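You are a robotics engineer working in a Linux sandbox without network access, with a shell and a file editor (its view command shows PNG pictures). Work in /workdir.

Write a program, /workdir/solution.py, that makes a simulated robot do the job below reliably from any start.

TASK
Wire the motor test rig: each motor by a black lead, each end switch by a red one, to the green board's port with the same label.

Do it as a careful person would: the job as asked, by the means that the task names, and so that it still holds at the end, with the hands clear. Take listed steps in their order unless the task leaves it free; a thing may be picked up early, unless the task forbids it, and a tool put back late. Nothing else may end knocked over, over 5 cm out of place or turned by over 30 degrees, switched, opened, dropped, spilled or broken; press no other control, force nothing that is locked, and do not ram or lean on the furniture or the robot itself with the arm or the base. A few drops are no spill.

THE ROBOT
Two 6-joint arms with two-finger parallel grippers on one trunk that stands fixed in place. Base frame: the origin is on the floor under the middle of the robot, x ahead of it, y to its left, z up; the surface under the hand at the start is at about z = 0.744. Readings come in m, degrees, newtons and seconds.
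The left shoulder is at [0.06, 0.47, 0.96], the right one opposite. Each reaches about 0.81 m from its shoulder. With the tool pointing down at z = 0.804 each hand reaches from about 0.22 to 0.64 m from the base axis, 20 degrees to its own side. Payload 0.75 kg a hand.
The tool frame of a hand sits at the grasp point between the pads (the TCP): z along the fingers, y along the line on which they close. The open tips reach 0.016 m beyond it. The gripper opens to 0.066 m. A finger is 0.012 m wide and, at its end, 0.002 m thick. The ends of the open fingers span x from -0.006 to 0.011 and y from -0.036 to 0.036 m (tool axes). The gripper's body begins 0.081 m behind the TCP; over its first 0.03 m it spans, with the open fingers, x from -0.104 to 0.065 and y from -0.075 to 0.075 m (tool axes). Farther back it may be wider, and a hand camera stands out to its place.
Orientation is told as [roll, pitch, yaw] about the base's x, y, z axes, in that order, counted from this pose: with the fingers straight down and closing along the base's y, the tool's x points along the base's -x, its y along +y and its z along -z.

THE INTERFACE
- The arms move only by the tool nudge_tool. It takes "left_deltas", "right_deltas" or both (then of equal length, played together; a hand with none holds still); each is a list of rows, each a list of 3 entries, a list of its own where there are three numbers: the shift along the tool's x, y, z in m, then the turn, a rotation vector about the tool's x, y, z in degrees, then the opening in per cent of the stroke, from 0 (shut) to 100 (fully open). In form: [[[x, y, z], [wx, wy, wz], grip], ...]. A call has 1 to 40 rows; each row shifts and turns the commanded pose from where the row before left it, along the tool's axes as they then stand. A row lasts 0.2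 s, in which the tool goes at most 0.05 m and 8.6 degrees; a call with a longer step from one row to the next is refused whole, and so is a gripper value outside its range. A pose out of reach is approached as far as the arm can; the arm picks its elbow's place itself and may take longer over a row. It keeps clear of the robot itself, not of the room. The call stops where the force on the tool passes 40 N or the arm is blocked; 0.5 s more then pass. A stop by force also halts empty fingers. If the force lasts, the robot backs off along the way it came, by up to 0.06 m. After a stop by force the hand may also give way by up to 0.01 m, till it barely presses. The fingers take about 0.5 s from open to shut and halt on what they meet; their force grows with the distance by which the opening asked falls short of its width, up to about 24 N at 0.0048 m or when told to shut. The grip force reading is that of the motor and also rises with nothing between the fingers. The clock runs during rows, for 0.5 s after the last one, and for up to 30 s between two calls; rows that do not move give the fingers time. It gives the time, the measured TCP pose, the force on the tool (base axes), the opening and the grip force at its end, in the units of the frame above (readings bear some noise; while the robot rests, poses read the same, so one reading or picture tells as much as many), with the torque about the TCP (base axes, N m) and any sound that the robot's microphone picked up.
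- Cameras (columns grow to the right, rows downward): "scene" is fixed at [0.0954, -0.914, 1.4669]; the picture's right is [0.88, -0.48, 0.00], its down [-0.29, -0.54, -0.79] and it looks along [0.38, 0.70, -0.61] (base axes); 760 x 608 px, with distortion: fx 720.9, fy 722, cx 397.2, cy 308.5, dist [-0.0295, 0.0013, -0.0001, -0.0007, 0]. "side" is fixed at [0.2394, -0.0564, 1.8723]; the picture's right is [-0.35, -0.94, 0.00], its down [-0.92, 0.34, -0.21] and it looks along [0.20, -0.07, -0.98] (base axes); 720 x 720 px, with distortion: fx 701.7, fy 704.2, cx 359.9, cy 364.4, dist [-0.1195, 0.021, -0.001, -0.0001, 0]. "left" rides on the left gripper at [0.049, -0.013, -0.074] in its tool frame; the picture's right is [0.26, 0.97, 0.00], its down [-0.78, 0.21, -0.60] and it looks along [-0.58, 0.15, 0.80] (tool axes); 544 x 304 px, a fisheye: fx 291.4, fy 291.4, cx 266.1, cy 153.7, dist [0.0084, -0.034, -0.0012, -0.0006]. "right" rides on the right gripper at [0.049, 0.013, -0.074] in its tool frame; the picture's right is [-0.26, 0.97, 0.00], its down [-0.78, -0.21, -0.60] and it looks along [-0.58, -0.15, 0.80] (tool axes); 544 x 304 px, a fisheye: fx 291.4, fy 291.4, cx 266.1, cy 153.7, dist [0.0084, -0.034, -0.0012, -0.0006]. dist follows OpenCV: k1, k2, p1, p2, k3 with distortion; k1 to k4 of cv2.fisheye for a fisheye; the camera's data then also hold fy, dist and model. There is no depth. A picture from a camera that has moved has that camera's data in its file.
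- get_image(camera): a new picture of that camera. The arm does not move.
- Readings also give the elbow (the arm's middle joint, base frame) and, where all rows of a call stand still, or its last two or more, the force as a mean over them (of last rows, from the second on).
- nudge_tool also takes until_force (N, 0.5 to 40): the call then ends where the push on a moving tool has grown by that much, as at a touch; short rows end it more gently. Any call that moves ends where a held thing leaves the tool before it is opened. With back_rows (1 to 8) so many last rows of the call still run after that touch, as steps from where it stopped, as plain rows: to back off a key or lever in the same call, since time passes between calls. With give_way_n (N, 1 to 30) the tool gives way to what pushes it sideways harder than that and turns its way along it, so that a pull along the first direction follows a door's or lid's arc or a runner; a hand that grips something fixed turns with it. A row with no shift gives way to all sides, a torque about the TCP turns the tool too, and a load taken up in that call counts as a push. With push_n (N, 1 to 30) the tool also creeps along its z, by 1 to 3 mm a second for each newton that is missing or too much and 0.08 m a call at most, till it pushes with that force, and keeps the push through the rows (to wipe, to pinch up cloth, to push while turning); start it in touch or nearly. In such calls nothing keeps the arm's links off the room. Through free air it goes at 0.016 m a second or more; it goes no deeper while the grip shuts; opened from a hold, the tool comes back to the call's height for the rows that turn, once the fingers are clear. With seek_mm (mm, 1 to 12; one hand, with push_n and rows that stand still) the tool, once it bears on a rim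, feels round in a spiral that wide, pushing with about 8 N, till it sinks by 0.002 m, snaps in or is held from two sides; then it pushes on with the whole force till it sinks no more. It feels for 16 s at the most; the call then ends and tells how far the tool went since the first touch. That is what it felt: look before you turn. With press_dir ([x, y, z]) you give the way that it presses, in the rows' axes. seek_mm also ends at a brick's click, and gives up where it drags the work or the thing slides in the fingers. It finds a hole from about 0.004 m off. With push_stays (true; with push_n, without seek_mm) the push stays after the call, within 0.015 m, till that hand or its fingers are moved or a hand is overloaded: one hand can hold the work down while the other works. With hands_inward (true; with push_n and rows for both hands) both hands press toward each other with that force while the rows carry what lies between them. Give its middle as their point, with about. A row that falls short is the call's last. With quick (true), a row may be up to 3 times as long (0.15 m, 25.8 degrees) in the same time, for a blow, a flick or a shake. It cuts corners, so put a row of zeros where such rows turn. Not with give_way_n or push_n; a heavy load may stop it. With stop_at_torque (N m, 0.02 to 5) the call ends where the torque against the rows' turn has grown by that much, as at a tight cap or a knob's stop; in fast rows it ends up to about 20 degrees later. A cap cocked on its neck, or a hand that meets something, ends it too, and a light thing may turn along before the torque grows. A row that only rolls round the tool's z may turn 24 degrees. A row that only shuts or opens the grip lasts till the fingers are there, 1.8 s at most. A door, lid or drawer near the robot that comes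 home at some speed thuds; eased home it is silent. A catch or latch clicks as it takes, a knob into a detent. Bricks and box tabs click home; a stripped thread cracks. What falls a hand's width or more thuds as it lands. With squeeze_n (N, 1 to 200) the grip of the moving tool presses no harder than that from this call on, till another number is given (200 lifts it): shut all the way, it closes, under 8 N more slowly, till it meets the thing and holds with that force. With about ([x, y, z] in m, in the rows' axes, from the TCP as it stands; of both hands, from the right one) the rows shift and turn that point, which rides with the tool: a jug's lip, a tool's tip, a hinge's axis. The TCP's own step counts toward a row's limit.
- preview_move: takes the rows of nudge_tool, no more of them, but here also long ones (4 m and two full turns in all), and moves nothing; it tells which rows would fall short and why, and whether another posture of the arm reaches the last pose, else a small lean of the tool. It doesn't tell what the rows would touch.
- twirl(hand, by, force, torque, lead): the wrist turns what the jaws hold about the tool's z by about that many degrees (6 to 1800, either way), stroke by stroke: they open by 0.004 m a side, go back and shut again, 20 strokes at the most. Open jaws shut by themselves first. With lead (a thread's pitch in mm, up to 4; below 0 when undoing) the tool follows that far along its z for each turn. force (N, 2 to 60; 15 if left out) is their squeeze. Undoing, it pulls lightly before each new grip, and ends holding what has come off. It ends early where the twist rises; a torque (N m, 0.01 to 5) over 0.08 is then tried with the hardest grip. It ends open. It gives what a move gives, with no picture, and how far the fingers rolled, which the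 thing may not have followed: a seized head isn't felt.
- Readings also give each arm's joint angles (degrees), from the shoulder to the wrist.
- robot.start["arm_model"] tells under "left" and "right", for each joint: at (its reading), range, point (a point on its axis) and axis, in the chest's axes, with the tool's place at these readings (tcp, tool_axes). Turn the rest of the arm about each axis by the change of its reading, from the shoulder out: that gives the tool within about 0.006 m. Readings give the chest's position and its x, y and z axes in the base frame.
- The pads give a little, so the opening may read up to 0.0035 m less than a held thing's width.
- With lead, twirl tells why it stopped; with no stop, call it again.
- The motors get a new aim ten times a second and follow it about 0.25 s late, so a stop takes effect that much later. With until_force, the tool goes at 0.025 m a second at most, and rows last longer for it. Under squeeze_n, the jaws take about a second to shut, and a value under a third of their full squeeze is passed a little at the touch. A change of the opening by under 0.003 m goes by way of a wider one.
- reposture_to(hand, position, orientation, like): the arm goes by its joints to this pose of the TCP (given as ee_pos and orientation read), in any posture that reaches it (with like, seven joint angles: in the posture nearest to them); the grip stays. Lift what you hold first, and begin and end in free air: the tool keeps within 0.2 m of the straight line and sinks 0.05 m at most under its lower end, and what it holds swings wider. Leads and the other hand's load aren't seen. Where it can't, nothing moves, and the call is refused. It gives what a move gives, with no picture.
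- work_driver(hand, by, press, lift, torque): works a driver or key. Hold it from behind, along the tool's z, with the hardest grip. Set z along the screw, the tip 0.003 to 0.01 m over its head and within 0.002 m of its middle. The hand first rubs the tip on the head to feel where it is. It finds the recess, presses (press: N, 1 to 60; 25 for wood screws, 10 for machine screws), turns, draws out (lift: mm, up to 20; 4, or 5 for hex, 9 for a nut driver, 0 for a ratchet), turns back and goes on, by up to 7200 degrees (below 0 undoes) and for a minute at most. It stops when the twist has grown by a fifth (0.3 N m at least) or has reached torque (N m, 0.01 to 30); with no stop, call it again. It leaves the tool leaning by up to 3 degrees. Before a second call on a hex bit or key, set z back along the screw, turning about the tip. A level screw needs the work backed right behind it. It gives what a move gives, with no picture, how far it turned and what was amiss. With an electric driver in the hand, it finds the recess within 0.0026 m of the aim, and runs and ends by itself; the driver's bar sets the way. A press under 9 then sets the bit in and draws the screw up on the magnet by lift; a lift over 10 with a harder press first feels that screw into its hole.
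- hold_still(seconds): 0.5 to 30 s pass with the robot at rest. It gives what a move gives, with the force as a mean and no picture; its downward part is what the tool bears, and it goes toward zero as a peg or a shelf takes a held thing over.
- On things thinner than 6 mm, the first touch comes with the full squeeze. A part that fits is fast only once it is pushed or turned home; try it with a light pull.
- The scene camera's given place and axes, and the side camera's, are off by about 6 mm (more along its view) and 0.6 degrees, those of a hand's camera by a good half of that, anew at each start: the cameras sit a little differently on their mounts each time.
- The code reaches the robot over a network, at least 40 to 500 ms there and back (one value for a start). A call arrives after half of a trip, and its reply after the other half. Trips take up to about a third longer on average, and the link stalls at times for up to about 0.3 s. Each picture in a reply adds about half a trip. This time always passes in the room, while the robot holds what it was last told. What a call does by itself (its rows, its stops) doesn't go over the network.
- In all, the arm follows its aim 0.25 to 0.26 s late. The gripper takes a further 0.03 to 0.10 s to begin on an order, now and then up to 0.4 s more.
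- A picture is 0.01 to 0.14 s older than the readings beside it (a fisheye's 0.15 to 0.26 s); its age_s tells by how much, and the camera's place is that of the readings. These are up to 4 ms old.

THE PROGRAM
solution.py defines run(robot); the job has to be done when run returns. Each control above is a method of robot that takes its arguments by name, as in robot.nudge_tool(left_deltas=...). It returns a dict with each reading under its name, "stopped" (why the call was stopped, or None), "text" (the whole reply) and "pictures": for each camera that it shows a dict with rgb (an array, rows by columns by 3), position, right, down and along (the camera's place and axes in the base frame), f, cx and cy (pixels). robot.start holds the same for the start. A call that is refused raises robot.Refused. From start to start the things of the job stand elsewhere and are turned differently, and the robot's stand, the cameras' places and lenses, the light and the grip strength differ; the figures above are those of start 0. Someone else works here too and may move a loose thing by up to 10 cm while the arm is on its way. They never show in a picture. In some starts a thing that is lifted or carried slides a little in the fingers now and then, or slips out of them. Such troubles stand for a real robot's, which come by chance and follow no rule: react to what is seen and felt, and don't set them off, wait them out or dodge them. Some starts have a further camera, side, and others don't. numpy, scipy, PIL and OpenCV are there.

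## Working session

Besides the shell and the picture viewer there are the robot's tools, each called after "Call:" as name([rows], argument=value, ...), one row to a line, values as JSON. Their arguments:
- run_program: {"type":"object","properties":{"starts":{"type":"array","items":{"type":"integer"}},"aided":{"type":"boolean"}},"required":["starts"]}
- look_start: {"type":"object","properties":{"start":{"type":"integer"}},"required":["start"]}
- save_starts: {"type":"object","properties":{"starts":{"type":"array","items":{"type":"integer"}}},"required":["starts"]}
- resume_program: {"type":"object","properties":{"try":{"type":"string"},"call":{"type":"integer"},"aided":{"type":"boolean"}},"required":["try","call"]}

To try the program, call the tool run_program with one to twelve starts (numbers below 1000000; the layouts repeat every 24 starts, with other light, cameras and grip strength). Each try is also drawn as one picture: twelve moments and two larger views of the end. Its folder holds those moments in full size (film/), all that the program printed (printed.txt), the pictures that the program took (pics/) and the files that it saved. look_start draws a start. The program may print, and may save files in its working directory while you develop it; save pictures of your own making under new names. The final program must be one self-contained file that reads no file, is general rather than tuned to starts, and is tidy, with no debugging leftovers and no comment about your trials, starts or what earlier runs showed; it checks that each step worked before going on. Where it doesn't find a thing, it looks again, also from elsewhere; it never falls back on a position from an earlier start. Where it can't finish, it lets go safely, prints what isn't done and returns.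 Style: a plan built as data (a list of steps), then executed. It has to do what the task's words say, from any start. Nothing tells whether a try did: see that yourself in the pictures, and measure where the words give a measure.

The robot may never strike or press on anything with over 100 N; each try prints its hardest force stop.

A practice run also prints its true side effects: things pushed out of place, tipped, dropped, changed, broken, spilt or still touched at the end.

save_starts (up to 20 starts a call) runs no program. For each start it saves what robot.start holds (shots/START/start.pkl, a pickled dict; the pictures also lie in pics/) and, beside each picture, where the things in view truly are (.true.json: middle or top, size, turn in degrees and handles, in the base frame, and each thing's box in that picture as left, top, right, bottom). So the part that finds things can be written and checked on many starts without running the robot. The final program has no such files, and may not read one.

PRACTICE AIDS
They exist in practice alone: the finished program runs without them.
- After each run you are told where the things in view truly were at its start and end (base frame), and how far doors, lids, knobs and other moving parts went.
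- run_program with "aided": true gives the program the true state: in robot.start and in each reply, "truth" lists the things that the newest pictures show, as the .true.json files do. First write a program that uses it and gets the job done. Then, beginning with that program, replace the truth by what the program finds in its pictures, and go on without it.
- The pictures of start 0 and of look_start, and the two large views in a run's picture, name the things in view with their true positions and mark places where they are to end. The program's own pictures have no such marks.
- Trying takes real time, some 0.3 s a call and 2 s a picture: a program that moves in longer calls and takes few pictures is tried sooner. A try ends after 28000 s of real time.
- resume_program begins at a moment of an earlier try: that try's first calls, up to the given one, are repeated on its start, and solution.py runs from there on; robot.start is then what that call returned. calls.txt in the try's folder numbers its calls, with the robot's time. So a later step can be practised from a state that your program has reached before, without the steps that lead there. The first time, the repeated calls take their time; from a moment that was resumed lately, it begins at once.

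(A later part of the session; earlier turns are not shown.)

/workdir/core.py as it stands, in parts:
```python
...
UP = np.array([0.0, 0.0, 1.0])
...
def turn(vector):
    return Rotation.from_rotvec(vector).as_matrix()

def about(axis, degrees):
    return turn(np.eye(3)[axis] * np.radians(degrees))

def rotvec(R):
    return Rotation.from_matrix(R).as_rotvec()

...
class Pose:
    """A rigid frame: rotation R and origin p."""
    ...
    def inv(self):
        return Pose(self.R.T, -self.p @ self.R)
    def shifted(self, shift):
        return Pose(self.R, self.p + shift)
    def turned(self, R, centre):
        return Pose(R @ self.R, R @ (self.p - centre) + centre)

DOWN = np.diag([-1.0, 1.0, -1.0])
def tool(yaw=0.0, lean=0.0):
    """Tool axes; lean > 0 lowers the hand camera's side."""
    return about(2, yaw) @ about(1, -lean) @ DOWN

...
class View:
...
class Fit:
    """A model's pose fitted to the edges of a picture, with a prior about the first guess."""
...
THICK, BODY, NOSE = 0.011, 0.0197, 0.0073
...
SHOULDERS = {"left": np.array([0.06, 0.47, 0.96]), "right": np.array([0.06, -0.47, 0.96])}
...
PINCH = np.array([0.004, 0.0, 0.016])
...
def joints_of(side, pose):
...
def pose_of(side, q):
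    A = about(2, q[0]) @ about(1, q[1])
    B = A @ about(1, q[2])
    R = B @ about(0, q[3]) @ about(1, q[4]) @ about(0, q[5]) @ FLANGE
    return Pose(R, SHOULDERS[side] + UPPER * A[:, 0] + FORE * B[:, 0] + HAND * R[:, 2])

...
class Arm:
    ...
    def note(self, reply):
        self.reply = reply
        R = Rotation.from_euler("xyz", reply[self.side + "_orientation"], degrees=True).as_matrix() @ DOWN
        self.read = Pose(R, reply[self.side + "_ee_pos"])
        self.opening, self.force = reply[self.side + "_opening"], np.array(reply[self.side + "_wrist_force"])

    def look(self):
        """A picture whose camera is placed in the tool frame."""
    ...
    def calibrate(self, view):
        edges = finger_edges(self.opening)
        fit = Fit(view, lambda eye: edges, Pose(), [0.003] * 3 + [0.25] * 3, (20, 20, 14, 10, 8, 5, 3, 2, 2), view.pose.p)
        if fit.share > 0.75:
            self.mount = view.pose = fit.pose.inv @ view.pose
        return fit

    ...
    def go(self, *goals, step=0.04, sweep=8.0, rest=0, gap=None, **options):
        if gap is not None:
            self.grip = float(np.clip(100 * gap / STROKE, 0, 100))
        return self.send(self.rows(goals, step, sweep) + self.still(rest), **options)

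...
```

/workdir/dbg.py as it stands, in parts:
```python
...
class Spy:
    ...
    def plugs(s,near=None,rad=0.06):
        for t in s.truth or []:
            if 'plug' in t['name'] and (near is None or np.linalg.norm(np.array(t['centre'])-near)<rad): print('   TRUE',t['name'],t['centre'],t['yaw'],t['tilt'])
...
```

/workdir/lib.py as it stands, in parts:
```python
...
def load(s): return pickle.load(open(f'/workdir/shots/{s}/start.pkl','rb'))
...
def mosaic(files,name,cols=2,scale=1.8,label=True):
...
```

Call:
resume_program(try="005_start0", call=38, aided=true)

```text
start 0: the program ran to its end; ended at 68 s after 26 calls; force stops 0; side effects: motor lead1 a is still touched; picture: runs/008_start0/film.png
truly, at the start (base frame, m): motor lead middle [0.453, 0.029, 0.744]; motor plug middle [0.409, 0.202, 0.746], turned 13.0 degrees; motor plug middle [0.492, -0.145, 0.745], turned 10.0 degrees; motor lead middle [0.462, -0.369, 0.743]; motor plug middle [0.451, -0.191, 0.745], turned 3.0 degrees; motor plug middle [0.473, -0.547, 0.745], turned 3.0 degrees; motor lead middle [0.59, -0.06, 0.743]; motor plug middle [0.584, 0.118, 0.745], turned 2.0 degrees; motor plug middle [0.597, -0.239, 0.745], turned 2.0 degrees; motor lead middle [0.541, -0.415, 0.744]; motor plug middle [0.535, -0.236, 0.746], turned 2.0 degrees; motor plug middle [0.542, -0.593, 0.745], turned 1.0 degrees; switch lead middle [0.441, 0.094, 0.743]; switch plug middle [0.45, 0.256, 0.745], turned -1.0 degrees; switch plug middle [0.441, -0.068, 0.745], turned 3.0 degrees; switch lead middle [0.548, -0.298, 0.743]
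truly, at the end (base frame, m): motor lead middle [0.453, 0.029, 0.744]; motor plug middle [0.409, 0.202, 0.746], turned 13.0 degrees; motor plug middle [0.492, -0.145, 0.745], turned 10.0 degrees; motor lead middle [0.492, -0.351, 0.793]; motor plug middle [0.393, -0.297, 0.807], turned 92.0 degrees; motor plug middle [0.468, -0.473, 0.75], turned -33.0 degrees; motor lead middle [0.59, -0.06, 0.743]; motor plug middle [0.584, 0.118, 0.745], turned 2.0 degrees; motor plug middle [0.597, -0.239, 0.745], turned 2.0 degrees; motor lead middle [0.541, -0.415, 0.744]; motor plug middle [0.535, -0.236, 0.745], turned 2.0 degrees; motor plug middle [0.542, -0.593, 0.745], turned 1.0 degrees; switch lead middle [0.441, 0.094, 0.743]; switch plug middle [0.45, 0.256, 0.745], turned -1.0 degrees; switch plug middle [0.441, -0.068, 0.745], turned 3.0 degrees; switch lead middle [0.549, -0.298, 0.743]
 #1 r 5  [0.3987, -0.2958, 0.8523] [0.5, -10.1, 0.6] F [2.0, 1.4, -1.0] op 0.016 24.3 t 47.3  
 #2 r 3  [0.4208, -0.2955, 0.8045] [1.1, -21.0, 0.1] F [0.4, -0.2, 0.6] op 0.016 23.8 t 48.6  
 #3 r 5  [0.4209, -0.2949, 0.7777] [1.2, -21.3, 0.2] F [0.5, -0.8, 0.5] op 0.016 24.0 t 50.3  
   TRUE motor plug [0.421, -0.293, 0.762] 91.0 37
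 #5 r 4  [0.4129, -0.2973, 0.7746] [1.4, -21.5, -0.4] F [11.3, 2.5, -4.6] op 0.016 24.4 t 52.0  
   TRUE motor plug [0.414, -0.295, 0.759] 91.0 36
 #7 r 3 {'squeeze_n': 4} [0.4105, -0.297, 0.7759] [1.2, -21.2, -0.3] F [4.5, 0.5, 1.9] op 0.0164 5.1 t 53.6  
 #8 r 3  [0.4062, -0.2967, 0.7765] [1.1, -20.9, -0.1] F [3.3, 0.5, 1.5] op 0.0164 5.4 t 54.8  
aim [ 400.6 -299.4  770.4]
   TRUE motor plug [0.408, -0.294, 0.761] 91.0 32
 #10 r 3  [0.4014, -0.2969, 0.7768] [0.8, -20.6, 0.3] F [2.7, 0.8, 0.3] op 0.0164 5.5 t 56.4  
aim [ 397.6 -299.4  771.9]
   TRUE motor plug [0.403, -0.295, 0.761] 91.0 32
 #12 r 3  [0.3972, -0.297, 0.7766] [0.7, -20.4, 0.4] F [3.0, 0.6, -0.7] op 0.0164 5.5 t 57.9  
aim [ 394.6 -299.4  772.9]
   TRUE motor plug [0.399, -0.295, 0.761] 91.0 32
 #14 r 3  [0.3941, -0.2976, 0.7766] [0.6, -20.4, 0.3] F [2.4, 0.9, -1.6] op 0.0164 4.3 t 59.4  
aim [ 391.6 -299.4  773.4]
   TRUE motor plug [0.396, -0.295, 0.761] 91.0 32
 #16 r 3  [0.3924, -0.2973, 0.7766] [0.6, -20.5, 0.2] F [1.8, 0.6, 0.5] op 0.0164 4.8 t 61.0  
aim [ 388.6 -299.4  773.4]
   TRUE motor plug [0.394, -0.295, 0.761] 91.0 32
 #18 r 3  [0.3894, -0.2978, 0.7765] [0.6, -20.5, 0.3] F [2.3, 0.7, -0.2] op 0.0164 4.9 t 62.5  
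aim [ 385.6 -299.4  773.4]
   TRUE motor plug [0.391, -0.295, 0.761] 91.0 32
 #20 r 3  [0.3861, -0.2975, 0.7765] [0.6, -20.5, 0.2] F [3.4, 0.6, 0.5] op 0.0164 5.3 t 64.0  
aim [ 382.6 -299.4  773.4]
   TRUE motor plug [0.388, -0.295, 0.761] 91.0 32
 #22 r 3 {'squeeze_n': 200} [0.3858, -0.2975, 0.7765] [0.6, -20.5, 0.5] F [2.1, 0.4, -0.9] op 0.0161 23.3 t 65.5  
   TRUE motor plug [0.387, -0.295, 0.761] 91.0 32
 #24 r 4  [0.3913, -0.2978, 0.822] [0.1, -19.6, 1.1] F [-0.6, -0.1, -0.9] op 0.0161 23.9 t 67.2  
   TRUE motor plug [0.393, -0.297, 0.807] 92.0 33
```

```bash
cd /workdir; head -22 runs/008_start0/printed.txt | cut -c1-200; python -c "
from lib import *
import glob
fs=sorted(glob.glob('runs/008_start0/pics/*right.png')); print(fs)
mosaic([cv2.imread(f)[20:200,150:370,::-1] for f in fs],'m',cols=4,scale=2.2)"
```

```text
 #1 r 5  [0.3987, -0.2958, 0.8523] [0.5, -10.1, 0.6] F [2.0, 1.4, -1.0] op 0.016 24.3 t 47.3  
 #2 r 3  [0.4208, -0.2955, 0.8045] [1.1, -21.0, 0.1] F [0.4, -0.2, 0.6] op 0.016 23.8 t 48.6  
 #3 r 5  [0.4209, -0.2949, 0.7777] [1.2, -21.3, 0.2] F [0.5, -0.8, 0.5] op 0.016 24.0 t 50.3  
   TRUE motor plug [0.421, -0.293, 0.762] 91.0 37
 #5 r 4  [0.4129, -0.2973, 0.7746] [1.4, -21.5, -0.4] F [11.3, 2.5, -4.6] op 0.016 24.4 t 52.0  
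   TRUE motor plug [0.414, -0.295, 0.759] 91.0 36
 #7 r 3 {'squeeze_n': 4} [0.4105, -0.297, 0.7759] [1.2, -21.2, -0.3] F [4.5, 0.5, 1.9] op 0.0164 5.1 t 53.6  
 #8 r 3  [0.4062, -0.2967, 0.7765] [1.1, -20.9, -0.1] F [3.3, 0.5, 1.5] op 0.0164 5.4 t 54.8  
aim [ 400.6 -299.4  770.4]
   TRUE motor plug [0.408, -0.294, 0.761] 91.0 32
 #10 r 3  [0.4014, -0.2969, 0.7768] [0.8, -20.6, 0.3] F [2.7, 0.8, 0.3] op 0.0164 5.5 t 56.4  
aim [ 397.6 -299.4  771.9]
   TRUE motor plug [0.403, -0.295, 0.761] 91.0 32
 #12 r 3  [0.3972, -0.297, 0.7766] [0.7, -20.4, 0.4] F [3.0, 0.6, -0.7] op 0.0164 5.5 t 57.9  
aim [ 394.6 -299.4  772.9]
   TRUE motor plug [0.399, -0.295, 0.761] 91.0 32
 #14 r 3  [0.3941, -0.2976, 0.7766] [0.6, -20.4, 0.3] F [2.4, 0.9, -1.6] op 0.0164 4.3 t 59.4  
aim [ 391.6 -299.4  773.4]
   TRUE motor plug [0.396, -0.295, 0.761] 91.0 32
 #16 r 3  [0.3924, -0.2973, 0.7766] [0.6, -20.5, 0.2] F [1.8, 0.6, 0.5] op 0.0164 4.8 t 61.0  
aim [ 388.6 -299.4  773.4]
   TRUE motor plug [0.394, -0.295, 0.761] 91.0 32
['runs/008_start0/pics/052_right.png', 'runs/008_start0/pics/054_right.png', 'runs/008_start0/pics/058_right.png', 'runs/008_start0/pics/060_right.png', 'runs/008_start0/pics/062_right.png', 'runs/008_start0/pics/065_right.png', 'runs/008_start0/pics/067_right.png', 'runs/008_start0/pics/069_right.png', 'runs/008_start0/pics/071_right.png', 'runs/008_start0/pics/074_right.png', 'runs/008_start0/pics/076_right.png']
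```

View /workdir/v/m.png

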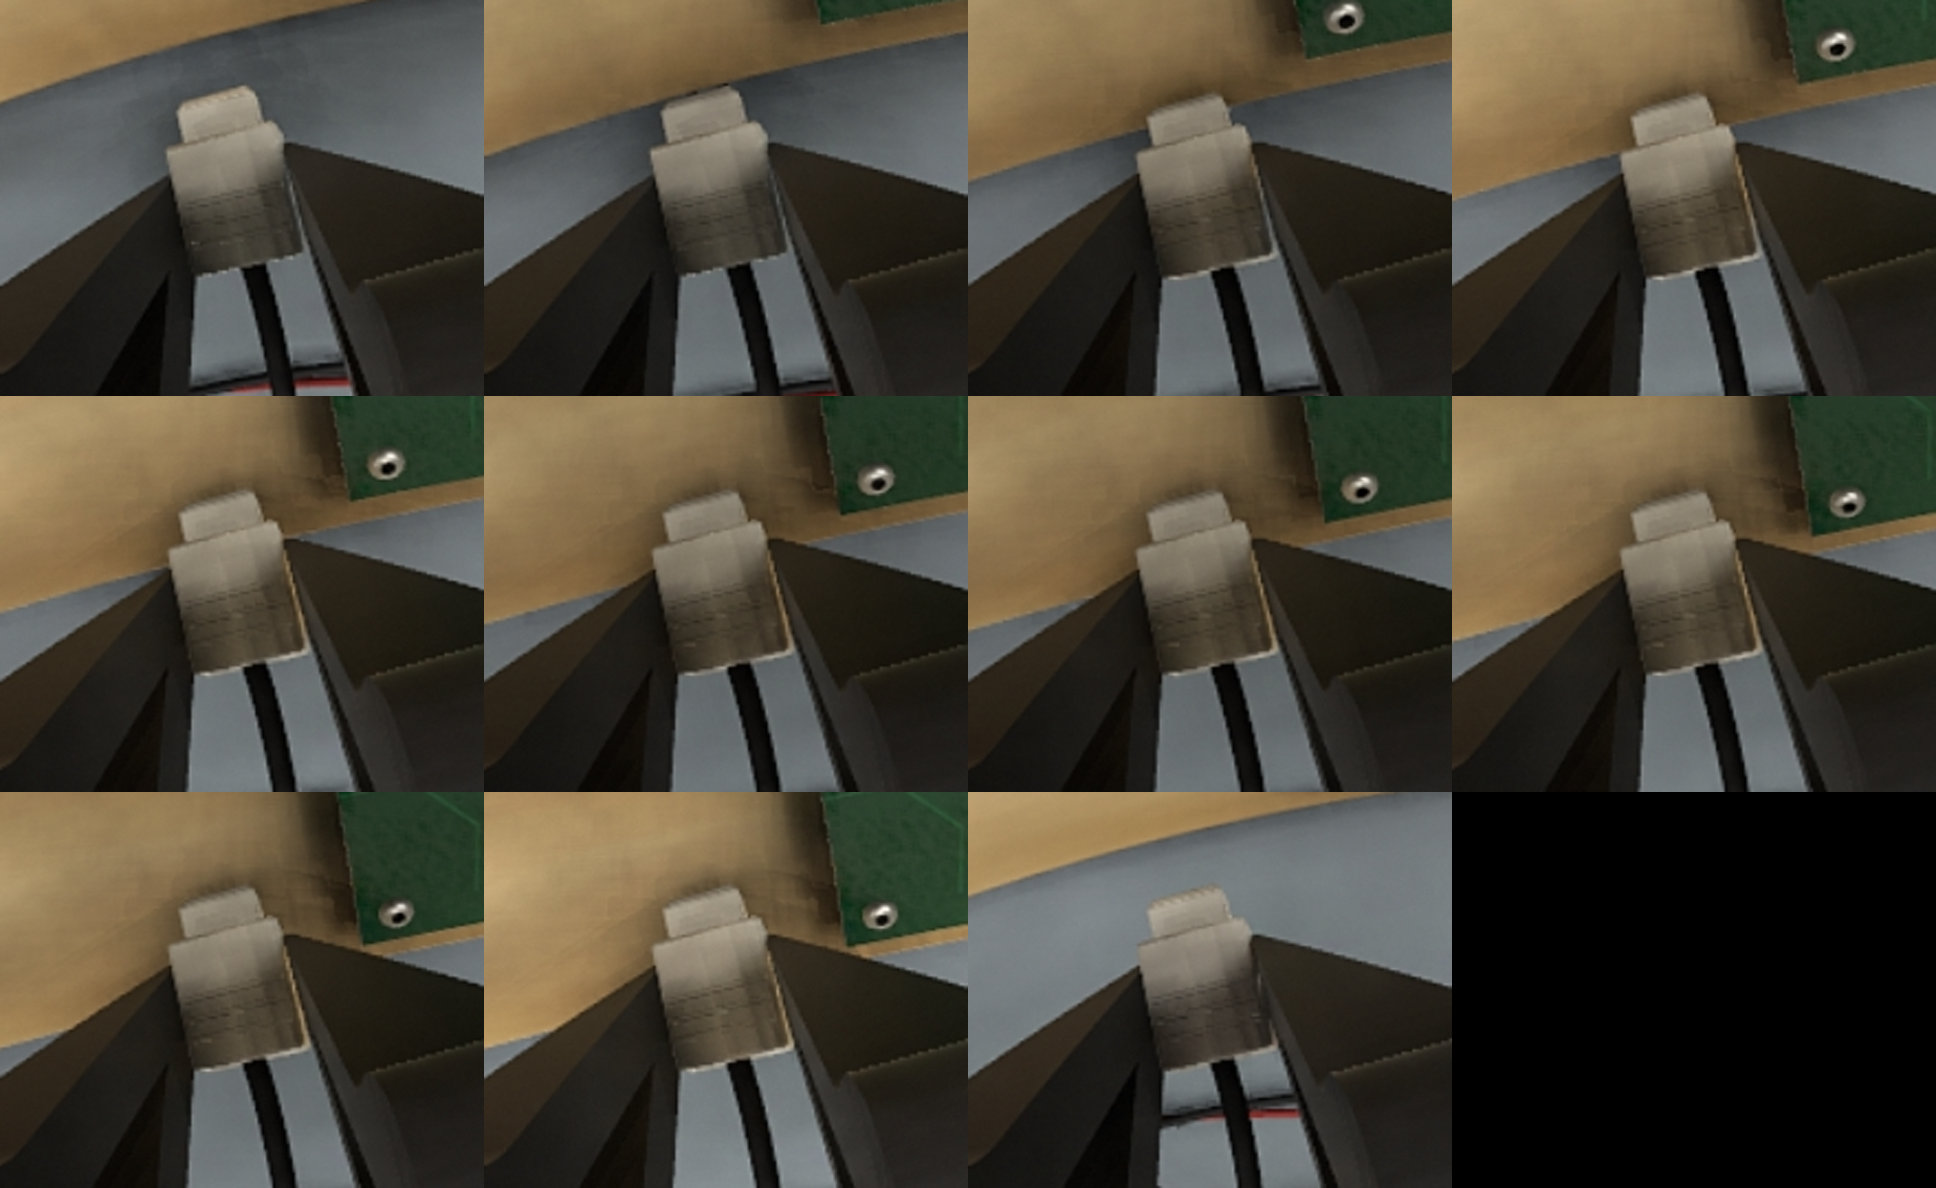

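```bash
cd /workdir; cat > solution.py <<'E'
import sys; sys.path.insert(0,'/workdir')
from dbg import *
def run(robot):
    r=Spy(robot); a=Arm(r,'right'); b=Arm(r,'left')
    a.mount=Pose(a.mount.R,[0.0473,0.0142,-0.0742]); a.grip=0
    held=Pose(about(1,58),[0.011,-0.0003,0.018])
    rig=Pose(about(2,0.2),[0.3225,-0.180,0.743])
    def see(tag):
        v=a.look(); r.plugs(a.read.p)
    def repost(P):
        rpy=Rotation.from_matrix(P.R@DOWN).as_euler('xyz',degrees=True)
        try:
            x=r.reposture_to(hand='right',position=P.p.tolist(),orientation=rpy.tolist(),like=a.reply['right_joint angles']); a.note(x); a.aim=P
            print('repost',P.p*1000,rpy,'->',x['right_ee_pos'],x['right_orientation'],x['t'],x['text'][:200])
        except robot.Refused as e: print('refused',e)
    R=rig.R@tool(0,20); Y=-0.12
    def at(nose): return Pose(R,rig(nose)-R@held([0,0,NOSE]))
    repost(at([0.095,Y,0.06])); repost(at([0.092,Y,0.04])); a.go(rest=2)
    a.go(at([0.090,Y,0.012]),rest=1); print(a.aim.p*1000)
    down=(R.T@-UP).tolist()
    a.go(rest=8,push_n=2,press_dir=down); print(a.reply['text'][:300]); see('low')
    a.go(rest=2)
    a.go(a.aim.shifted([-0.012,0,0]),step=0.003,rest=2,push_n=2,press_dir=down); see('corner')
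    a.go(squeeze_n=4,rest=3); 
    for i in range(5):
        a.go(a.aim.shifted([-0.004,0,0]),step=0.002,rest=2,push_n=1,press_dir=down)
        see('piv')
    a.go(squeeze_n=200,rest=3); see('hard')
    a.go(a.aim.shifted([0.015,0,0.0]),a.aim.shifted([0.015,0,0.05]),rest=1); see('up')
    r.get_image(camera='scene')
E
```

```text
(no output)
```

Call:
resume_program(try="005_start0", call=38, aided=true)

```text
start 0: the program ran to its end; ended at 70 s after 25 calls; force stops 0; side effects: motor lead1 a is still touched; picture: runs/009_start0/film.png
truly, at the start (base frame, m): motor lead middle [0.453, 0.029, 0.744]; motor plug middle [0.409, 0.202, 0.746], turned 13.0 degrees; motor plug middle [0.492, -0.145, 0.745], turned 10.0 degrees; motor lead middle [0.462, -0.369, 0.743]; motor plug middle [0.451, -0.191, 0.745], turned 3.0 degrees; motor plug middle [0.473, -0.547, 0.745], turned 3.0 degrees; motor lead middle [0.59, -0.06, 0.743]; motor plug middle [0.584, 0.118, 0.745], turned 2.0 degrees; motor plug middle [0.597, -0.239, 0.745], turned 2.0 degrees; motor lead middle [0.541, -0.415, 0.744]; motor plug middle [0.535, -0.236, 0.746], turned 2.0 degrees; motor plug middle [0.542, -0.593, 0.745], turned 1.0 degrees; switch lead middle [0.441, 0.094, 0.743]; switch plug middle [0.45, 0.256, 0.745], turned -1.0 degrees; switch plug middle [0.441, -0.068, 0.745], turned 3.0 degrees; switch lead middle [0.548, -0.298, 0.743]
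truly, at the end (base frame, m): motor lead middle [0.453, 0.029, 0.744]; motor plug middle [0.409, 0.202, 0.746], turned 13.0 degrees; motor plug middle [0.492, -0.145, 0.745], turned 10.0 degrees; motor lead middle [0.495, -0.353, 0.79]; motor plug middle [0.402, -0.3, 0.788], turned 90.0 degrees; motor plug middle [0.473, -0.475, 0.75], turned -32.0 degrees; motor lead middle [0.59, -0.06, 0.743]; motor plug middle [0.584, 0.118, 0.745], turned 2.0 degrees; motor plug middle [0.597, -0.239, 0.745], turned 2.0 degrees; motor lead middle [0.541, -0.415, 0.744]; motor plug middle [0.535, -0.236, 0.745], turned 3.0 degrees; motor plug middle [0.542, -0.593, 0.745], turned 1.0 degrees; switch lead middle [0.441, 0.094, 0.743]; switch plug middle [0.45, 0.256, 0.745], turned -1.0 degrees; switch plug middle [0.441, -0.068, 0.745], turned 3.0 degrees; switch lead middle [0.549, -0.298, 0.743]
.6 t 48.9  
 #4 r 2  [0.4188, -0.2994, 0.7797] [-0.2, -19.7, 0.1] F [0.8, -0.5, 0.7] op 0.016 24.0 t 50.0  
[ 421.6 -299.4  781.4]
 #5 r 8 {'push_n': 2, 'press_dir': [0.34202014332566866, 0.0, 0.9396926207859083]} [0.4186, -0.2994, 0.7716] [-0.2, -19.7, 0.1] F [0.9, 0.6, 0.4] op 0.016 24.3 t 52.2  
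t: 52.2
left_ee_pos: [0.299, 0.3986, 1.0485]
left_orientation: [-1.0, -0.2, 0.1]
left_wrist_force: [0.2, -0.4, 0.0]
left_mean force: [0.47, -0.35, 0.0]
left_moment: [0.04, -0.01, 0.02]
left_opening: 0.0663
left_grip_force: 0.0
left_joint angles: [15.9, -21.0, 0.0, 113.5, 0.9, 87.0, 15.9]
left_elbow:
   TRUE motor plug [0.419, -0.297, 0.756] 91.0 38
 #7 r 2  [0.4184, -0.2994, 0.7714] [-0.2, -19.7, 0.2] F [0.7, -0.6, 1.6] op 0.016 24.3 t 53.6  
 #8 r 7 {'push_n': 2, 'press_dir': [0.34202014332566866, 0.0, 0.9396926207859083]} [0.4135, -0.3006, 0.7674] [0.3, -20.5, -0.4] F [6.5, 1.0, 0.4] op 0.016 24.0 t 55.7  
   TRUE motor plug [0.414, -0.298, 0.752] 90.0 37
 #10 r 3 {'squeeze_n': 4} [0.4124, -0.3001, 0.7674] [0.1, -20.4, -0.6] F [4.2, -0.1, 3.7] op 0.0167 4.4 t 57.2  
 #11 r 5 {'push_n': 1, 'press_dir': [0.34202014332566866, 0.0, 0.9396926207859083]} [0.409, -0.3004, 0.7666] [-0.1, -20.3, -0.5] F [5.8, 0.4, 2.0] op 0.0167 5.2 t 58.9  
   TRUE motor plug [0.412, -0.298, 0.753] 90.0 26
 #13 r 5 {'push_n': 1, 'press_dir': [0.34202014332566866, 0.0, 0.9396926207859083]} [0.4078, -0.3005, 0.7666] [0.1, -20.6, -0.7] F [11.4, 1.8, -0.8] op 0.0167 5.5 t 60.8  
   TRUE motor plug [0.412, -0.298, 0.753] 90.0 23
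 #15 r 5 {'push_n': 1, 'press_dir': [0.34202014332566866, 0.0, 0.9396926207859083]} [0.4076, -0.3006, 0.7667] [0.3, -21.0, -0.7] F [16.2, 0.7, 0.2] op 0.0167 5.2 t 62.7  
   TRUE motor plug [0.412, -0.298, 0.753] 90.0 23
 #17 r 5 {'push_n': 1, 'press_dir': [0.34202014332566866, 0.0, 0.9396926207859083]} [0.4074, -0.3007, 0.7668] [0.6, -21.4, -0.8] F [17.2, 1.8, -0.1] op 0.0167 4.9 t 64.6  
   TRUE motor plug [0.412, -0.298, 0.753] 90.0 22
 #19 r 5 {'push_n': 1, 'press_dir': [0.34202014332566866, 0.0, 0.9396926207859083]} [0.4069, -0.301, 0.7669] [0.8, -21.8, -1.0] F [21.8, 1.1, -1.1] op 0.0166 4.7 t 66.5  
   TRUE motor plug [0.412, -0.298, 0.753] 90.0 22
 #21 r 3 {'squeeze_n': 200} [0.4068, -0.3013, 0.7669] [0.8, -22.0, -1.0] F [21.5, -0.6, -1.0] op 0.0161 23.7 t 68.0  
   TRUE motor plug [0.412, -0.299, 0.753] 90.0 22
 #23 r 4  [0.3976, -0.3017, 0.8021] [-0.6, -18.8, -0.1] F [1.9, 0.2, -1.3] op 0.0161 24.7 t 69.8  
   TRUE motor plug [0.402, -0.3, 0.788] 90.0 22
```

```bash
cd /workdir; head -5 runs/009_start0/printed.txt | cut -c1-200; grep -o '"name": "motor plug"[^}]*' -m1 shots/0/pics/*scene.true.json | head -2; ls shots/0 shots/0/pics; python -c "
from lib import *
import glob
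fs=sorted(glob.glob('runs/009_start0/pics/*right.png')); print(fs)
mosaic([cv2.imread(f)[20:200,150:370,::-1] for f in [fs[i] for i in (0,1,2,3,7,8)]],'m',cols=3,scale=2.6)"
```

```text
repost [ 426.6 -299.3  829.4] [ -0.  -20.    0.2] -> [0.4233, -0.2998, 0.8198] [-0.7, -18.8, 0.5] 46.9 t: 46.9
left_ee_pos: [0.2991, 0.3985, 1.0484]
left_orientation: [-1.0, -0.2, 0.1]
left_wrist_force: [-0.3, -0.7, -0.6]
left_moment: [-0.01, -0.02, 0.03]
"name": "motor plug", "centre": [0.409, 0.202, 0.746], "size": [0.017, 0.011, 0.027], "yaw": 13.0, "tilt": 90, "foot_top_z": [0.74, 0.751], "box": [255, 240, 269, 252]
"name": "motor plug", "centre": [0.492, -0.145, 0.745], "size": [0.017, 0.011, 0.027], "yaw": 10.0, "tilt": 90, "foot_top_z": [0.74, 0.751], "box": [379, 328, 396, 343]
shots/0:
pics
start.pkl

shots/0/pics:
000_left.json
000_left.png
000_left.true.json
000_right.json
000_right.png
000_right.true.json
000_scene.json
000_scene.png
000_scene.true.json
000_side.json
000_side.png
000_side.true.json
['runs/009_start0/pics/054_right.png', 'runs/009_start0/pics/058_right.png', 'runs/009_start0/pics/062_right.png', 'runs/009_start0/pics/064_right.png', 'runs/009_start0/pics/066_right.png', 'runs/009_start0/pics/069_right.png', 'runs/009_start0/pics/071_right.png', 'runs/009_start0/pics/073_right.png', 'runs/009_start0/pics/076_right.png']
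```

View /workdir/v/m.png

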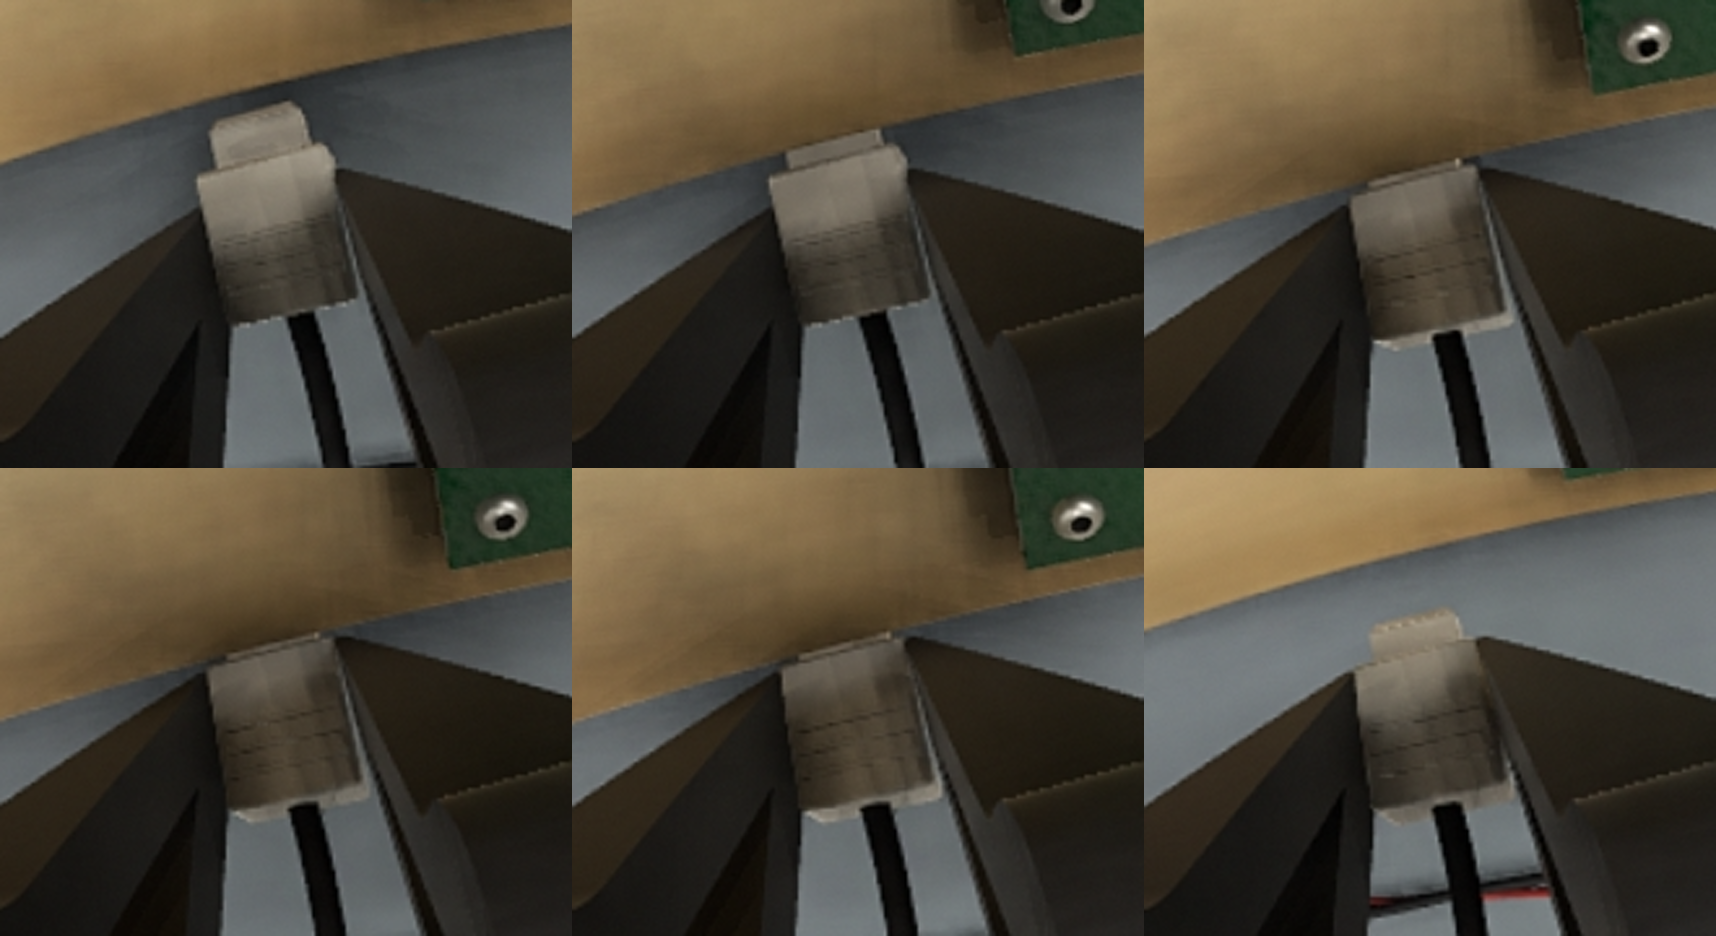

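```bash
cd /workdir
cat > t1.py <<'E'
from dbg import *
from lib import load
L=pickle.load(open('runs/004_start0/log.pkl','rb'))
print(type(L),len(L)); e=L[0]; print(type(e), e.keys() if isinstance(e,dict) else [type(x) for x in e])
s=load(0)
for side in ('left','right'):
    m=s['arm_model'][side]
    print(m if side=='right' else '')
print(s.keys())
E
python t1.py; ls runs/004_start0 | head -30; cat runs/004_start0/solution.py | head -60
```

```text
<class 'list'> 39
<class 'dict'> dict_keys(['cam', 'tag', 'pic', 'r', 'truth'])

{'at': [49.53, 2.22, 0.0, 81.47, -0.04, 97.33, 49.38], 'range': [[-175.0, 175.0], [-104.0, 70.0], [0.0, 0.0], [2.0, 178.0], [-175.0, 175.0], [-105.0, 126.0], [-175.0, 175.0]], 'point': [[0.06, -0.47, -0.048], [0.06, -0.47, 0.0], [0.06, -0.47, 0.0], [0.1062, -0.4159, 0.2975], [0.2352, -0.2647, 0.3194], [0.2997, -0.1891, 0.3304], [0.2986, -0.1905, 0.2257]], 'axis': [[0.0, 0.0, 1.0], [-0.7607, 0.6491, 0.0], [0.0, 0.0, 0.0], [-0.7607, 0.6491, 0.0], [0.6452, 0.7561, 0.1098], [-0.7607, 0.6492, -0.0007], [-0.011, -0.0141, -0.9998]], 'slides': [False, False, False, False, False, False, False], 'tcp': [0.2976, -0.1919, 0.1307], 'tool_axes': [[-0.9999, -0.0015, 0.0103], [-0.0017, 0.9999, -0.0141], [-0.0103, -0.0141, -0.9998]]}
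dict_keys(['stopped', 'text', 't', 'left_ee_pos', 'left_orientation', 'left_wrist_force', 'left_moment', 'left_opening', 'left_grip_force', 'left_joint angles', 'left_elbow', 'right_ee_pos', 'right_orientation', 'right_wrist_force', 'right_moment', 'right_opening', 'right_grip_force', 'right_joint angles', 'right_elbow', 'chest position', 'chest axes', 'pictures', 'arm_model'])
calls.txt
film
film.png
log.pkl
pics
printed.txt
solution.py
import sys; sys.path.insert(0,'/workdir')
from dev import *
def run(robot):
    d=Dev(robot)
    d.go('left',[0.3,0.4,1.05],[0,0,0])
    h='right'
    for p,o in [([0.30,-0.14,0.98],[0,0,0]),([0.28,-0.14,0.9],[0,0,0]),([0.27,-0.16,0.84],[0,0,0]),([0.29,-0.11,0.83],[0,-20,0]),([0.34,-0.18,0.82],[0,-20,0]),
                ([0.30,-0.2,0.86],[0,0,60]),([0.33,-0.15,0.86],[0,0,-70]),([0.29,-0.28,0.86],[0,-20,0]),([0.27,-0.33,0.9],[0,0,0]),([0.29,-0.40,0.86],[0,-20,0]),([0.31,-0.40,0.87],[0,0,70]),([0.33,-0.33,0.88],[0,0,-70]),([0.36,-0.3,0.9],[0,0,170]),([0.36,-0.18,0.88],[0,0,170]),([0.36,-0.18,0.88],[0,0,60]),
                ([0.45,-0.19,0.80],[0,0,-40]),([0.45,-0.19,0.78],[0,0,-90]),([0.46,-0.19,0.80],[0,25,-90]),([0.47,-0.17,0.78],[0,0,30]),([0.43,-0.16,0.79],[0,-30,10]),([0.43,-0.09,0.79],[0,-20,0])]:
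        d.go(h,p,o,rest=2); d.pic(h)
    d.go(h,[0.4,-0.62,0.95],[0,0,0])
    d.go(h,[0.4,-0.62,0.80],[0,0,0])
    for g in (100,75,50,25,15,0):
        d.by(h,[0,0,0],grip=g,rest=2); d.pic(h,'grip')
    d.go(h,[0.3,-0.45,1.05],[0,0,0],100)
    h='left'
    for p,o in [([0.30,0.1,0.98],[0,0,0]),([0.27,0.05,0.9],[0,0,0]),([0.29,0.0,0.85],[0,-20,0]),([0.29,0.12,0.86],[0,-20,0]),([0.31,0.12,0.87],[0,0,-70]),([0.33,0.05,0.88],[0,0,70]),([0.33,0.05,0.88],[0,0,-60]),([0.36,0.08,0.9],[0,0,-170]),([0.36,0.08,0.9],[0,0,-60]),
        ([0.44,0.23,0.80],[0,0,0]),([0.45,0.25,0.78],[0,0,-90]),([0.45,0.24,0.79],[0,25,-90])]:
        d.go(h,p,o,rest=2); d.pic(h)
    # settle test
    d.go(h,[0.33,0.05,0.9],[0,-20,0])
    for tgt in ([0.3,0.0,0.85],[0.302,0.0,0.85],[0.302,0.002,0.85],[0.3,0.0,0.84]):
        tgt=np.array(tgt)
        d.go(h,tgt if tgt[0]==0.3 and tgt[2]==0.85 else d.cmd[h][0]+tgt-d.meas(h)[0],tag='new')
        for i in range(4):
            d.by(h,tgt-d.meas(h)[0],tag=' corr')
    d.go(h,[0.3,0.05,0.9]); d.go(h,[0.3,0,0.85])
    for i in range(4): d.by(h,[0,0,0],rest=5,tag='rest')
    d.go(h,[0.3,0.05,0.9]); d.go(h,[0.3,0,0.85])
    rows=[]
    for a in (0.012,0.009,0.006,0.004,0.002):
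        for v in ([a,a,a],[-2*a,-2*a,-2*a],[a,a,a]): rows.append([v,[0,0,0],100])
    d.call(h,rows,'dither')
```

```bash
cd /workdir; cat > t1.py <<'E'
from dbg import *
from lib import load
from scipy.optimize import least_squares
L=pickle.load(open('runs/004_start0/log.pkl','rb'))
class R0: start=load(0)
rig=Pose(about(2,0.2),[0.3225,-0.183,0.74])
D={}
for side in ('right','left'):
    a=Arm(R0,side); v=View(R0.start['pictures'][side]); v.pose=a.mount; a.calibrate(v); print(side,a.mount.p*1000)
    err=Pose(turn(np.radians([-1.2,-1.3,-0.3] if side=='right' else [-1.3,0,3.6])))
    out=[]
    for i,e in enumerate(L):
        if e['cam']!=side or e['tag']=='grip': continue
        class Rb:
            def get_image(s,camera): return {'pictures':{side:e['pic']}}
        a.robot=Rb(); v=a.look(); v.blocked=cv2.dilate(v.fingers,np.ones((5,5))).astype(np.float32)
        best=None
        for sg in (1,-1,0):
          for dz in (0,-0.005):
            T=Pose(turn(sg*rotvec(err.R))@v.tool.R,v.tool.p+[0,0,dz])
            f=Fit(v,rig_model,T.inv@rig,[0.006]*3+[3]*3,(25,20,12,12,8,8,5,3,2,2),PINCH)
            if best is None or f.count>best.count: best=f
        f=best; true=rig@f.pose.inv
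        ok=f.share>0.7 and f.count>100 and f.doubt[:3].max()<0.0006
        print(i,f.count,f'{f.share:.2f}',f.doubt[:3]*1000,'dp',(true.p-v.tool.p)*1000,'dR',np.degrees(rotvec(true.R@v.tool.R.T)),joints_of(side,v.tool),ok)
        if ok: out.append((v.tool,f.pose))
    D[side]=out
pickle.dump(D,open('cal.pkl','wb'))
E
python t1.py
```

```text
right [ 47.3  14.3 -74.2]
0 557 0.97 [0.6 0.3 0.3] dp [-1.2 -1.6 -1.8] dR [-1.6 -1.7 -0.5] [ 53.5 -68.5  79.8  -0.3  78.   53.5] False
1 677 0.95 [0.2 0.2 0.2] dp [-1.1 -2.3 -1.9] dR [-1.5 -1.8 -0.1] [ 55.9 -65.4  91.8  -0.3  63.1  56.1] True
2 573 0.97 [0.1 0.1 0.1] dp [-0.7 -2.7 -2.1] dR [-1.4 -1.5  0.2] [ 55.9 -62.5 101.2  -0.3  50.6  56.1] True
3 382 0.82 [0.1 0.1 0.1] dp [-1.1 -1.1 -0.8] dR [-0.9 -1.6  0.3] [ 65.5 -56.8  98.  -27.4  43.8  85.2] True
4 200 0.93 [0.1 0.2 0.2] dp [-1.1 -0.1 -0.2] dR [-0.8 -1.1  0.5] [ 53.9 -59.5 106.2 -29.1  35.   76.9] True
5 389 0.96 [0.1 0.2 0.2] dp [-1.5 -2.6 -1.6] dR [-1.5 -1.2  0.3] [ 48.5 -66.1 104.1  -0.   52.7 -11.5] True
6 487 0.91 [0.1 0.2 0.2] dp [-0.7 -3.  -1.6] dR [-1.5 -1.4  0.1] [ 49.6 -58.2  90.1  -0.2  58.1 119.9] True
7 353 0.96 [0.2 0.2 0.1] dp [-0.6 -0.4  0.2] dR [-0.8 -1.2  0.5] [ 49.6 -82.3 128.  -27.6  33.8  71.5] True
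8 456 0.96 [0.3 0.2 0.2] dp [-0.6 -2.9 -1.1] dR [-1.7 -1.2  0. ] [ 33.8 -89.8 123.9   0.1  56.4  33.6] True
9 226 0.95 [0.2 0.2 0.3] dp [-1.3 -1.  -0.1] dR [-1.  -0.6  0.5] [ 23.4 -96.6 141.9 -15.8  26.8  36.2] True
10 460 0.93 [0.1 0.2 0.3] dp [-2.1 -2.9 -0.1] dR [-1.6 -0.3  0.3] [ 15.4 -84.5 125.    0.8  49.4 -54.5] True
11 205 0.98 [0.3 0.3 0.3] dp [-1.1 -3.3 -0.8] dR [-1.7 -0.8  0.2] [ 26.9 -78.6 115.    0.2  53.6  96.9] True
12 437 0.88 [0.3 0.2 0.2] dp [-1.1 -4.  -0.5] dR [-1.7 -0.6  0.1] [ 28.4 -75.7 108.4   0.9  57.4 175. ] True
13 432 0.87 [0.3 0.2 0.2] dp [-0.9 -3.9 -0.6] dR [-1.7 -0.6  0.1] [ 29.  -75.7 108.4   1.5  57.1 175.4] True
14 427 0.86 [0.3 0.2 0.2] dp [-1.4 -3.9 -0.7] dR [-1.7 -0.5  0.1] [ 29.  -75.7 108.4   2.   57.1 175. ] True
15 432 0.88 [0.3 0.3 0.2] dp [-1.5 -3.8 -0.7] dR [-2.  -0.6  0.3] [ 28.8 -75.7 108.4   2.4  57.  175.1] True
16 434 0.88 [0.3 0.3 0.2] dp [-1.  -3.  -0.8] dR [-1.7 -0.7  0.3] [ 28.6 -75.7 108.5   2.5  57.1 175.2] True
17 593 0.86 [0.3 0.2 0.3] dp [-3.  -1.7 -1.5] dR [-1.1 -0.1  0.3] [ 24.8 -89.8 125.4  10.   30.1 165.7] True
18 155 0.95 [0.4 0.4 0.5] dp [-1.7 -2.7 -0.4] dR [-1.7 -0.6  0.2] [ 24.8 -72.3 104.6   2.7  57.7  52.5] True
19 148 0.97 [0.6 0.6 0.7] dp [0.8 0.2 2.6] dR [-1.  -1.9  0.4] [ 47.6 -70.1 104.  -31.6  63.1 112.7] False
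20 182 0.91 [0.7 0.5 0.7] dp [ 0.8 -1.2  1.3] dR [-1.4 -1.5 -0. ] [ 41.2 -58.7  84.  -19.3  68.9 107.2] False
left [ 45.7 -10.9 -70. ]
27 232 0.86 [0.7 0.5 0.7] dp [-6.2 -5.9 -2.4] dR [-1.3 -0.2  3.7] [-56.7 -62.2  71.3   0.   80.8 -56.6] False
28 351 0.96 [0.3 0.3 0.2] dp [-5.4 -6.1 -2.3] dR [-1.2  0.   3.9] [-63.3 -52.5  71.5   0.2  70.8 -63.3] True
29 230 0.91 [0.2 0.2 0.2] dp [-5.4 -5.2 -3.2] dR [-2.   0.2  3.5] [-70.8 -43.2  68.3  22.3  60.3 -81.3] True
30 112 0.90 [0.2 0.2 0.3] dp [-5.6 -5.1 -2.6] dR [-2.1  0.1  3.6] [-65.5 -60.9  98.2  25.4  47.2 -81.9] True
31 419 0.91 [0.2 0.2 0.3] dp [-5.1 -6.7 -2. ] dR [-1.2 -0.1  4.1] [-54.6 -57.6  86.6   0.   60.4  15.3] True
32 136 1.00 [0.3 0.2 0.4] dp [-4.9 -5.5 -2. ] dR [-0.9 -0.   4. ] [ -56.9  -46.2   65.2    0.1   70.8 -126.8] True
33 211 0.91 [0.2 0.3 0.4] dp [-5.  -6.  -1.5] dR [-1.1  0.1  4. ] [-57.  -45.8  64.5   0.1  70.8   2.4] True
34 335 0.95 [0.3 0.2 0.3] dp [-5.2 -5.9 -2. ] dR [-1.   0.2  3.9] [-52.7 -47.3  64.9  -0.3  73.2 117.7] True
35 152 0.97 [0.3 0.3 0.5] dp [-4.8 -5.6 -1.4] dR [-1.2 -0.   4. ] [-52.6 -47.4  65.1  -0.2  72.8   8.2] True
36 0 0.00 [6. 6. 6.] dp [-0.  0. -0.] dR [-1.3 -0.   3.6] [-32.5 -47.3  83.6  -0.6  52.7 -31.4] False
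37 16 1.00 [6.  2.7 5.7] dp [-2.6 -0.1  0.9] dR [-1.1  0.4  4.2] [-29.8 -44.9  84.4  -1.1  49.4  61. ] False
38 1 1.00 [5.7 6.  4.6] dp [ 0.  -0.2  0.3] dR [-1.4  0.1  3.7] [-38.8 -35.7  68.8  19.3  73.7  43.1] False
```

```bash
cd /workdir; cat > t2.py <<'E'
from dbg import *
from scipy.optimize import least_squares
D=pickle.load(open('cal.pkl','rb'))
for mode in ('const','joint','joint+base'):
  def model(side,T,x):
    if mode=='const': return Pose(turn(np.radians(x[:3]))@T.R,T.p+x[3:6]/1000)
    P=pose_of(side,joints_of(side,T)+x[:6])
    if mode=='joint+base': P=P.turned(turn(np.radians([x[6],x[7],0])),SHOULDERS[side]).shifted(x[8:11]/1000)
    return P
  def res(x,show=False):
    rig=Pose(about(2,x[2]),[0.3225+x[0]/1000,-0.183+x[1]/1000,0.74]); r=[]
    for k,side in enumerate(D):
        y=x[3+11*k:14+11*k]; rr=[]
        for T,F in D[side]:
            true=rig@F.inv; P=model(side,T,y)
            rr.append(np.r_[(true.p-P.p)*1000,np.degrees(rotvec(true.R@P.R.T))])
        if show: print(mode,side,y,'rms',np.sqrt((np.array(rr)**2).mean(0)).round(2).tolist())
        r+=list((np.array(rr)*[1,1,1,3,3,3]).ravel())+list(y*0.3)
    return np.r_[r,x[:3]*0.1]
  s=least_squares(res,np.zeros(25)); res(s.x,True); print(s.x[:3])
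E
python t2.py
```

```text
const right [-1.4 -0.9  0.4  2.2  1.4 -0.8  0.   0.  -0.   0.  -0. ] rms [0.53, 1.14, 0.64, 0.35, 0.47, 0.16]
const left [-1.3  0.   4.  -2.5 -1.8 -2.1  0.   0.   0.   0.   0. ] rms [0.27, 0.48, 0.53, 0.44, 0.09, 0.19]
[3.2 3.9 0.3]
joint right [ 0.3  0.3 -0.1 -2.2  0.2  1.7 -0.   0.   0.   0.  -0. ] rms [0.31, 0.71, 0.58, 0.17, 0.19, 0.09]
joint left [-0.1  0.6 -0.5 -0.6 -0.9 -3.6  0.   0.   0.   0.   0. ] rms [0.56, 0.45, 0.47, 0.13, 0.17, 0.05]
[ 3.8 -0.4 -0.1]
joint+base right [ 0.3  0.7 -0.  -1.9  0.1  1.5  0.  -0.6 -0.3  0.9 -0.3] rms [0.28, 0.5, 0.23, 0.09, 0.13, 0.08]
joint+base left [ 0.   1.2 -0.2 -0.9 -0.9 -3.3 -0.7 -0.8 -0.1 -0.9 -1.8] rms [0.19, 0.31, 0.24, 0.11, 0.09, 0.05]
[ 3.5  0.4 -0.1]
```

```bash
cd /workdir; cat > solution.py <<'E'
import sys; sys.path.insert(0,'/workdir')
from dbg import *
def run(robot):
    r=Spy(robot,True); rng=np.random.default_rng(0); log=[]
    b=Arm(r,'left'); b.go(Pose(tool(),[0.3,0.4,1.05]))
    a=Arm(r,'right')
    for p,R in (([0.3,-0.2,0.88],tool(0,20)),([0.55,-0.2,0.80],tool(-90,-25)),([0.45,-0.5,0.82],tool(90,-25))):
        P=Pose(R,p); rpy=Rotation.from_matrix(P.R@DOWN).as_euler('xyz',degrees=True)
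        a.note(r.reposture_to(hand='right',position=P.p.tolist(),orientation=rpy.tolist(),like=a.reply['right_joint angles'])); a.aim=P
        q0=joints_of('right',P)
        for i in range(14):
            q=q0+rng.normal(size=6)*(2.0 if i%2==0 else 0)  if i%2==0 else q+rng.normal(size=6)*0.5
            a.go(pose_of('right',q)); qs=[joints_of('right',a.read)]
            for n in (1,5):
                a.go(rest=n); qs.append(joints_of('right',a.read))
            log.append((q,qs,a.force))
    pickle.dump(log,open('log.pkl','wb'))
E
```

```text
(no output)
```

Call:
run_program(starts=[1])

```text
start 1: the program ran to its end; ended at 153 s after 130 calls; force stops 0; side effects: none; picture: runs/010_start1/film.png
truly, at the start (base frame, m): motor lead middle [0.512, -0.136, 0.744]; motor plug middle [0.538, 0.04, 0.745], turned -3.0 degrees; motor plug middle [0.469, -0.309, 0.745], turned -18.0 degrees; motor lead middle [0.561, -0.432, 0.743]; motor plug middle [0.596, -0.261, 0.745], turned -23.0 degrees; motor plug middle [0.564, -0.61, 0.745], turned 6.0 degrees; motor lead middle [0.595, -0.001, 0.743]; motor plug middle [0.66, 0.166, 0.745], turned -22.0 degrees; motor plug middle [0.534, -0.169, 0.745], turned -19.0 degrees; motor lead middle [0.615, -0.495, 0.743]; motor plug middle [0.637, -0.317, 0.745], turned -7.0 degrees; motor plug middle [0.594, -0.672, 0.745], turned -7.0 degrees; switch lead middle [0.532, -0.096, 0.743]; switch plug middle [0.58, 0.057, 0.745], turned -10.0 degrees; switch plug middle [0.47, -0.247, 0.745], turned -18.0 degrees; switch lead middle [0.586, -0.339, 0.743]
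truly, at the end (base frame, m): motor lead middle [0.512, -0.136, 0.744]; motor plug middle [0.538, 0.04, 0.745], turned -3.0 degrees; motor plug middle [0.469, -0.309, 0.745], turned -18.0 degrees; motor lead middle [0.561, -0.432, 0.743]; motor plug middle [0.596, -0.261, 0.745], turned -23.0 degrees; motor plug middle [0.564, -0.61, 0.745], turned 6.0 degrees; motor lead middle [0.595, -0.001, 0.743]; motor plug middle [0.66, 0.166, 0.745], turned -22.0 degrees; motor plug middle [0.534, -0.169, 0.745], turned -19.0 degrees; motor lead middle [0.615, -0.495, 0.743]; motor plug middle [0.637, -0.317, 0.745], turned -7.0 degrees; motor plug middle [0.594, -0.672, 0.745], turned -7.0 degrees; switch lead middle [0.532, -0.096, 0.743]; switch plug middle [0.58, 0.057, 0.745], turned -10.0 degrees; switch plug middle [0.47, -0.247, 0.745], turned -18.0 degrees; switch lead middle [0.586, -0.339, 0.743]
```

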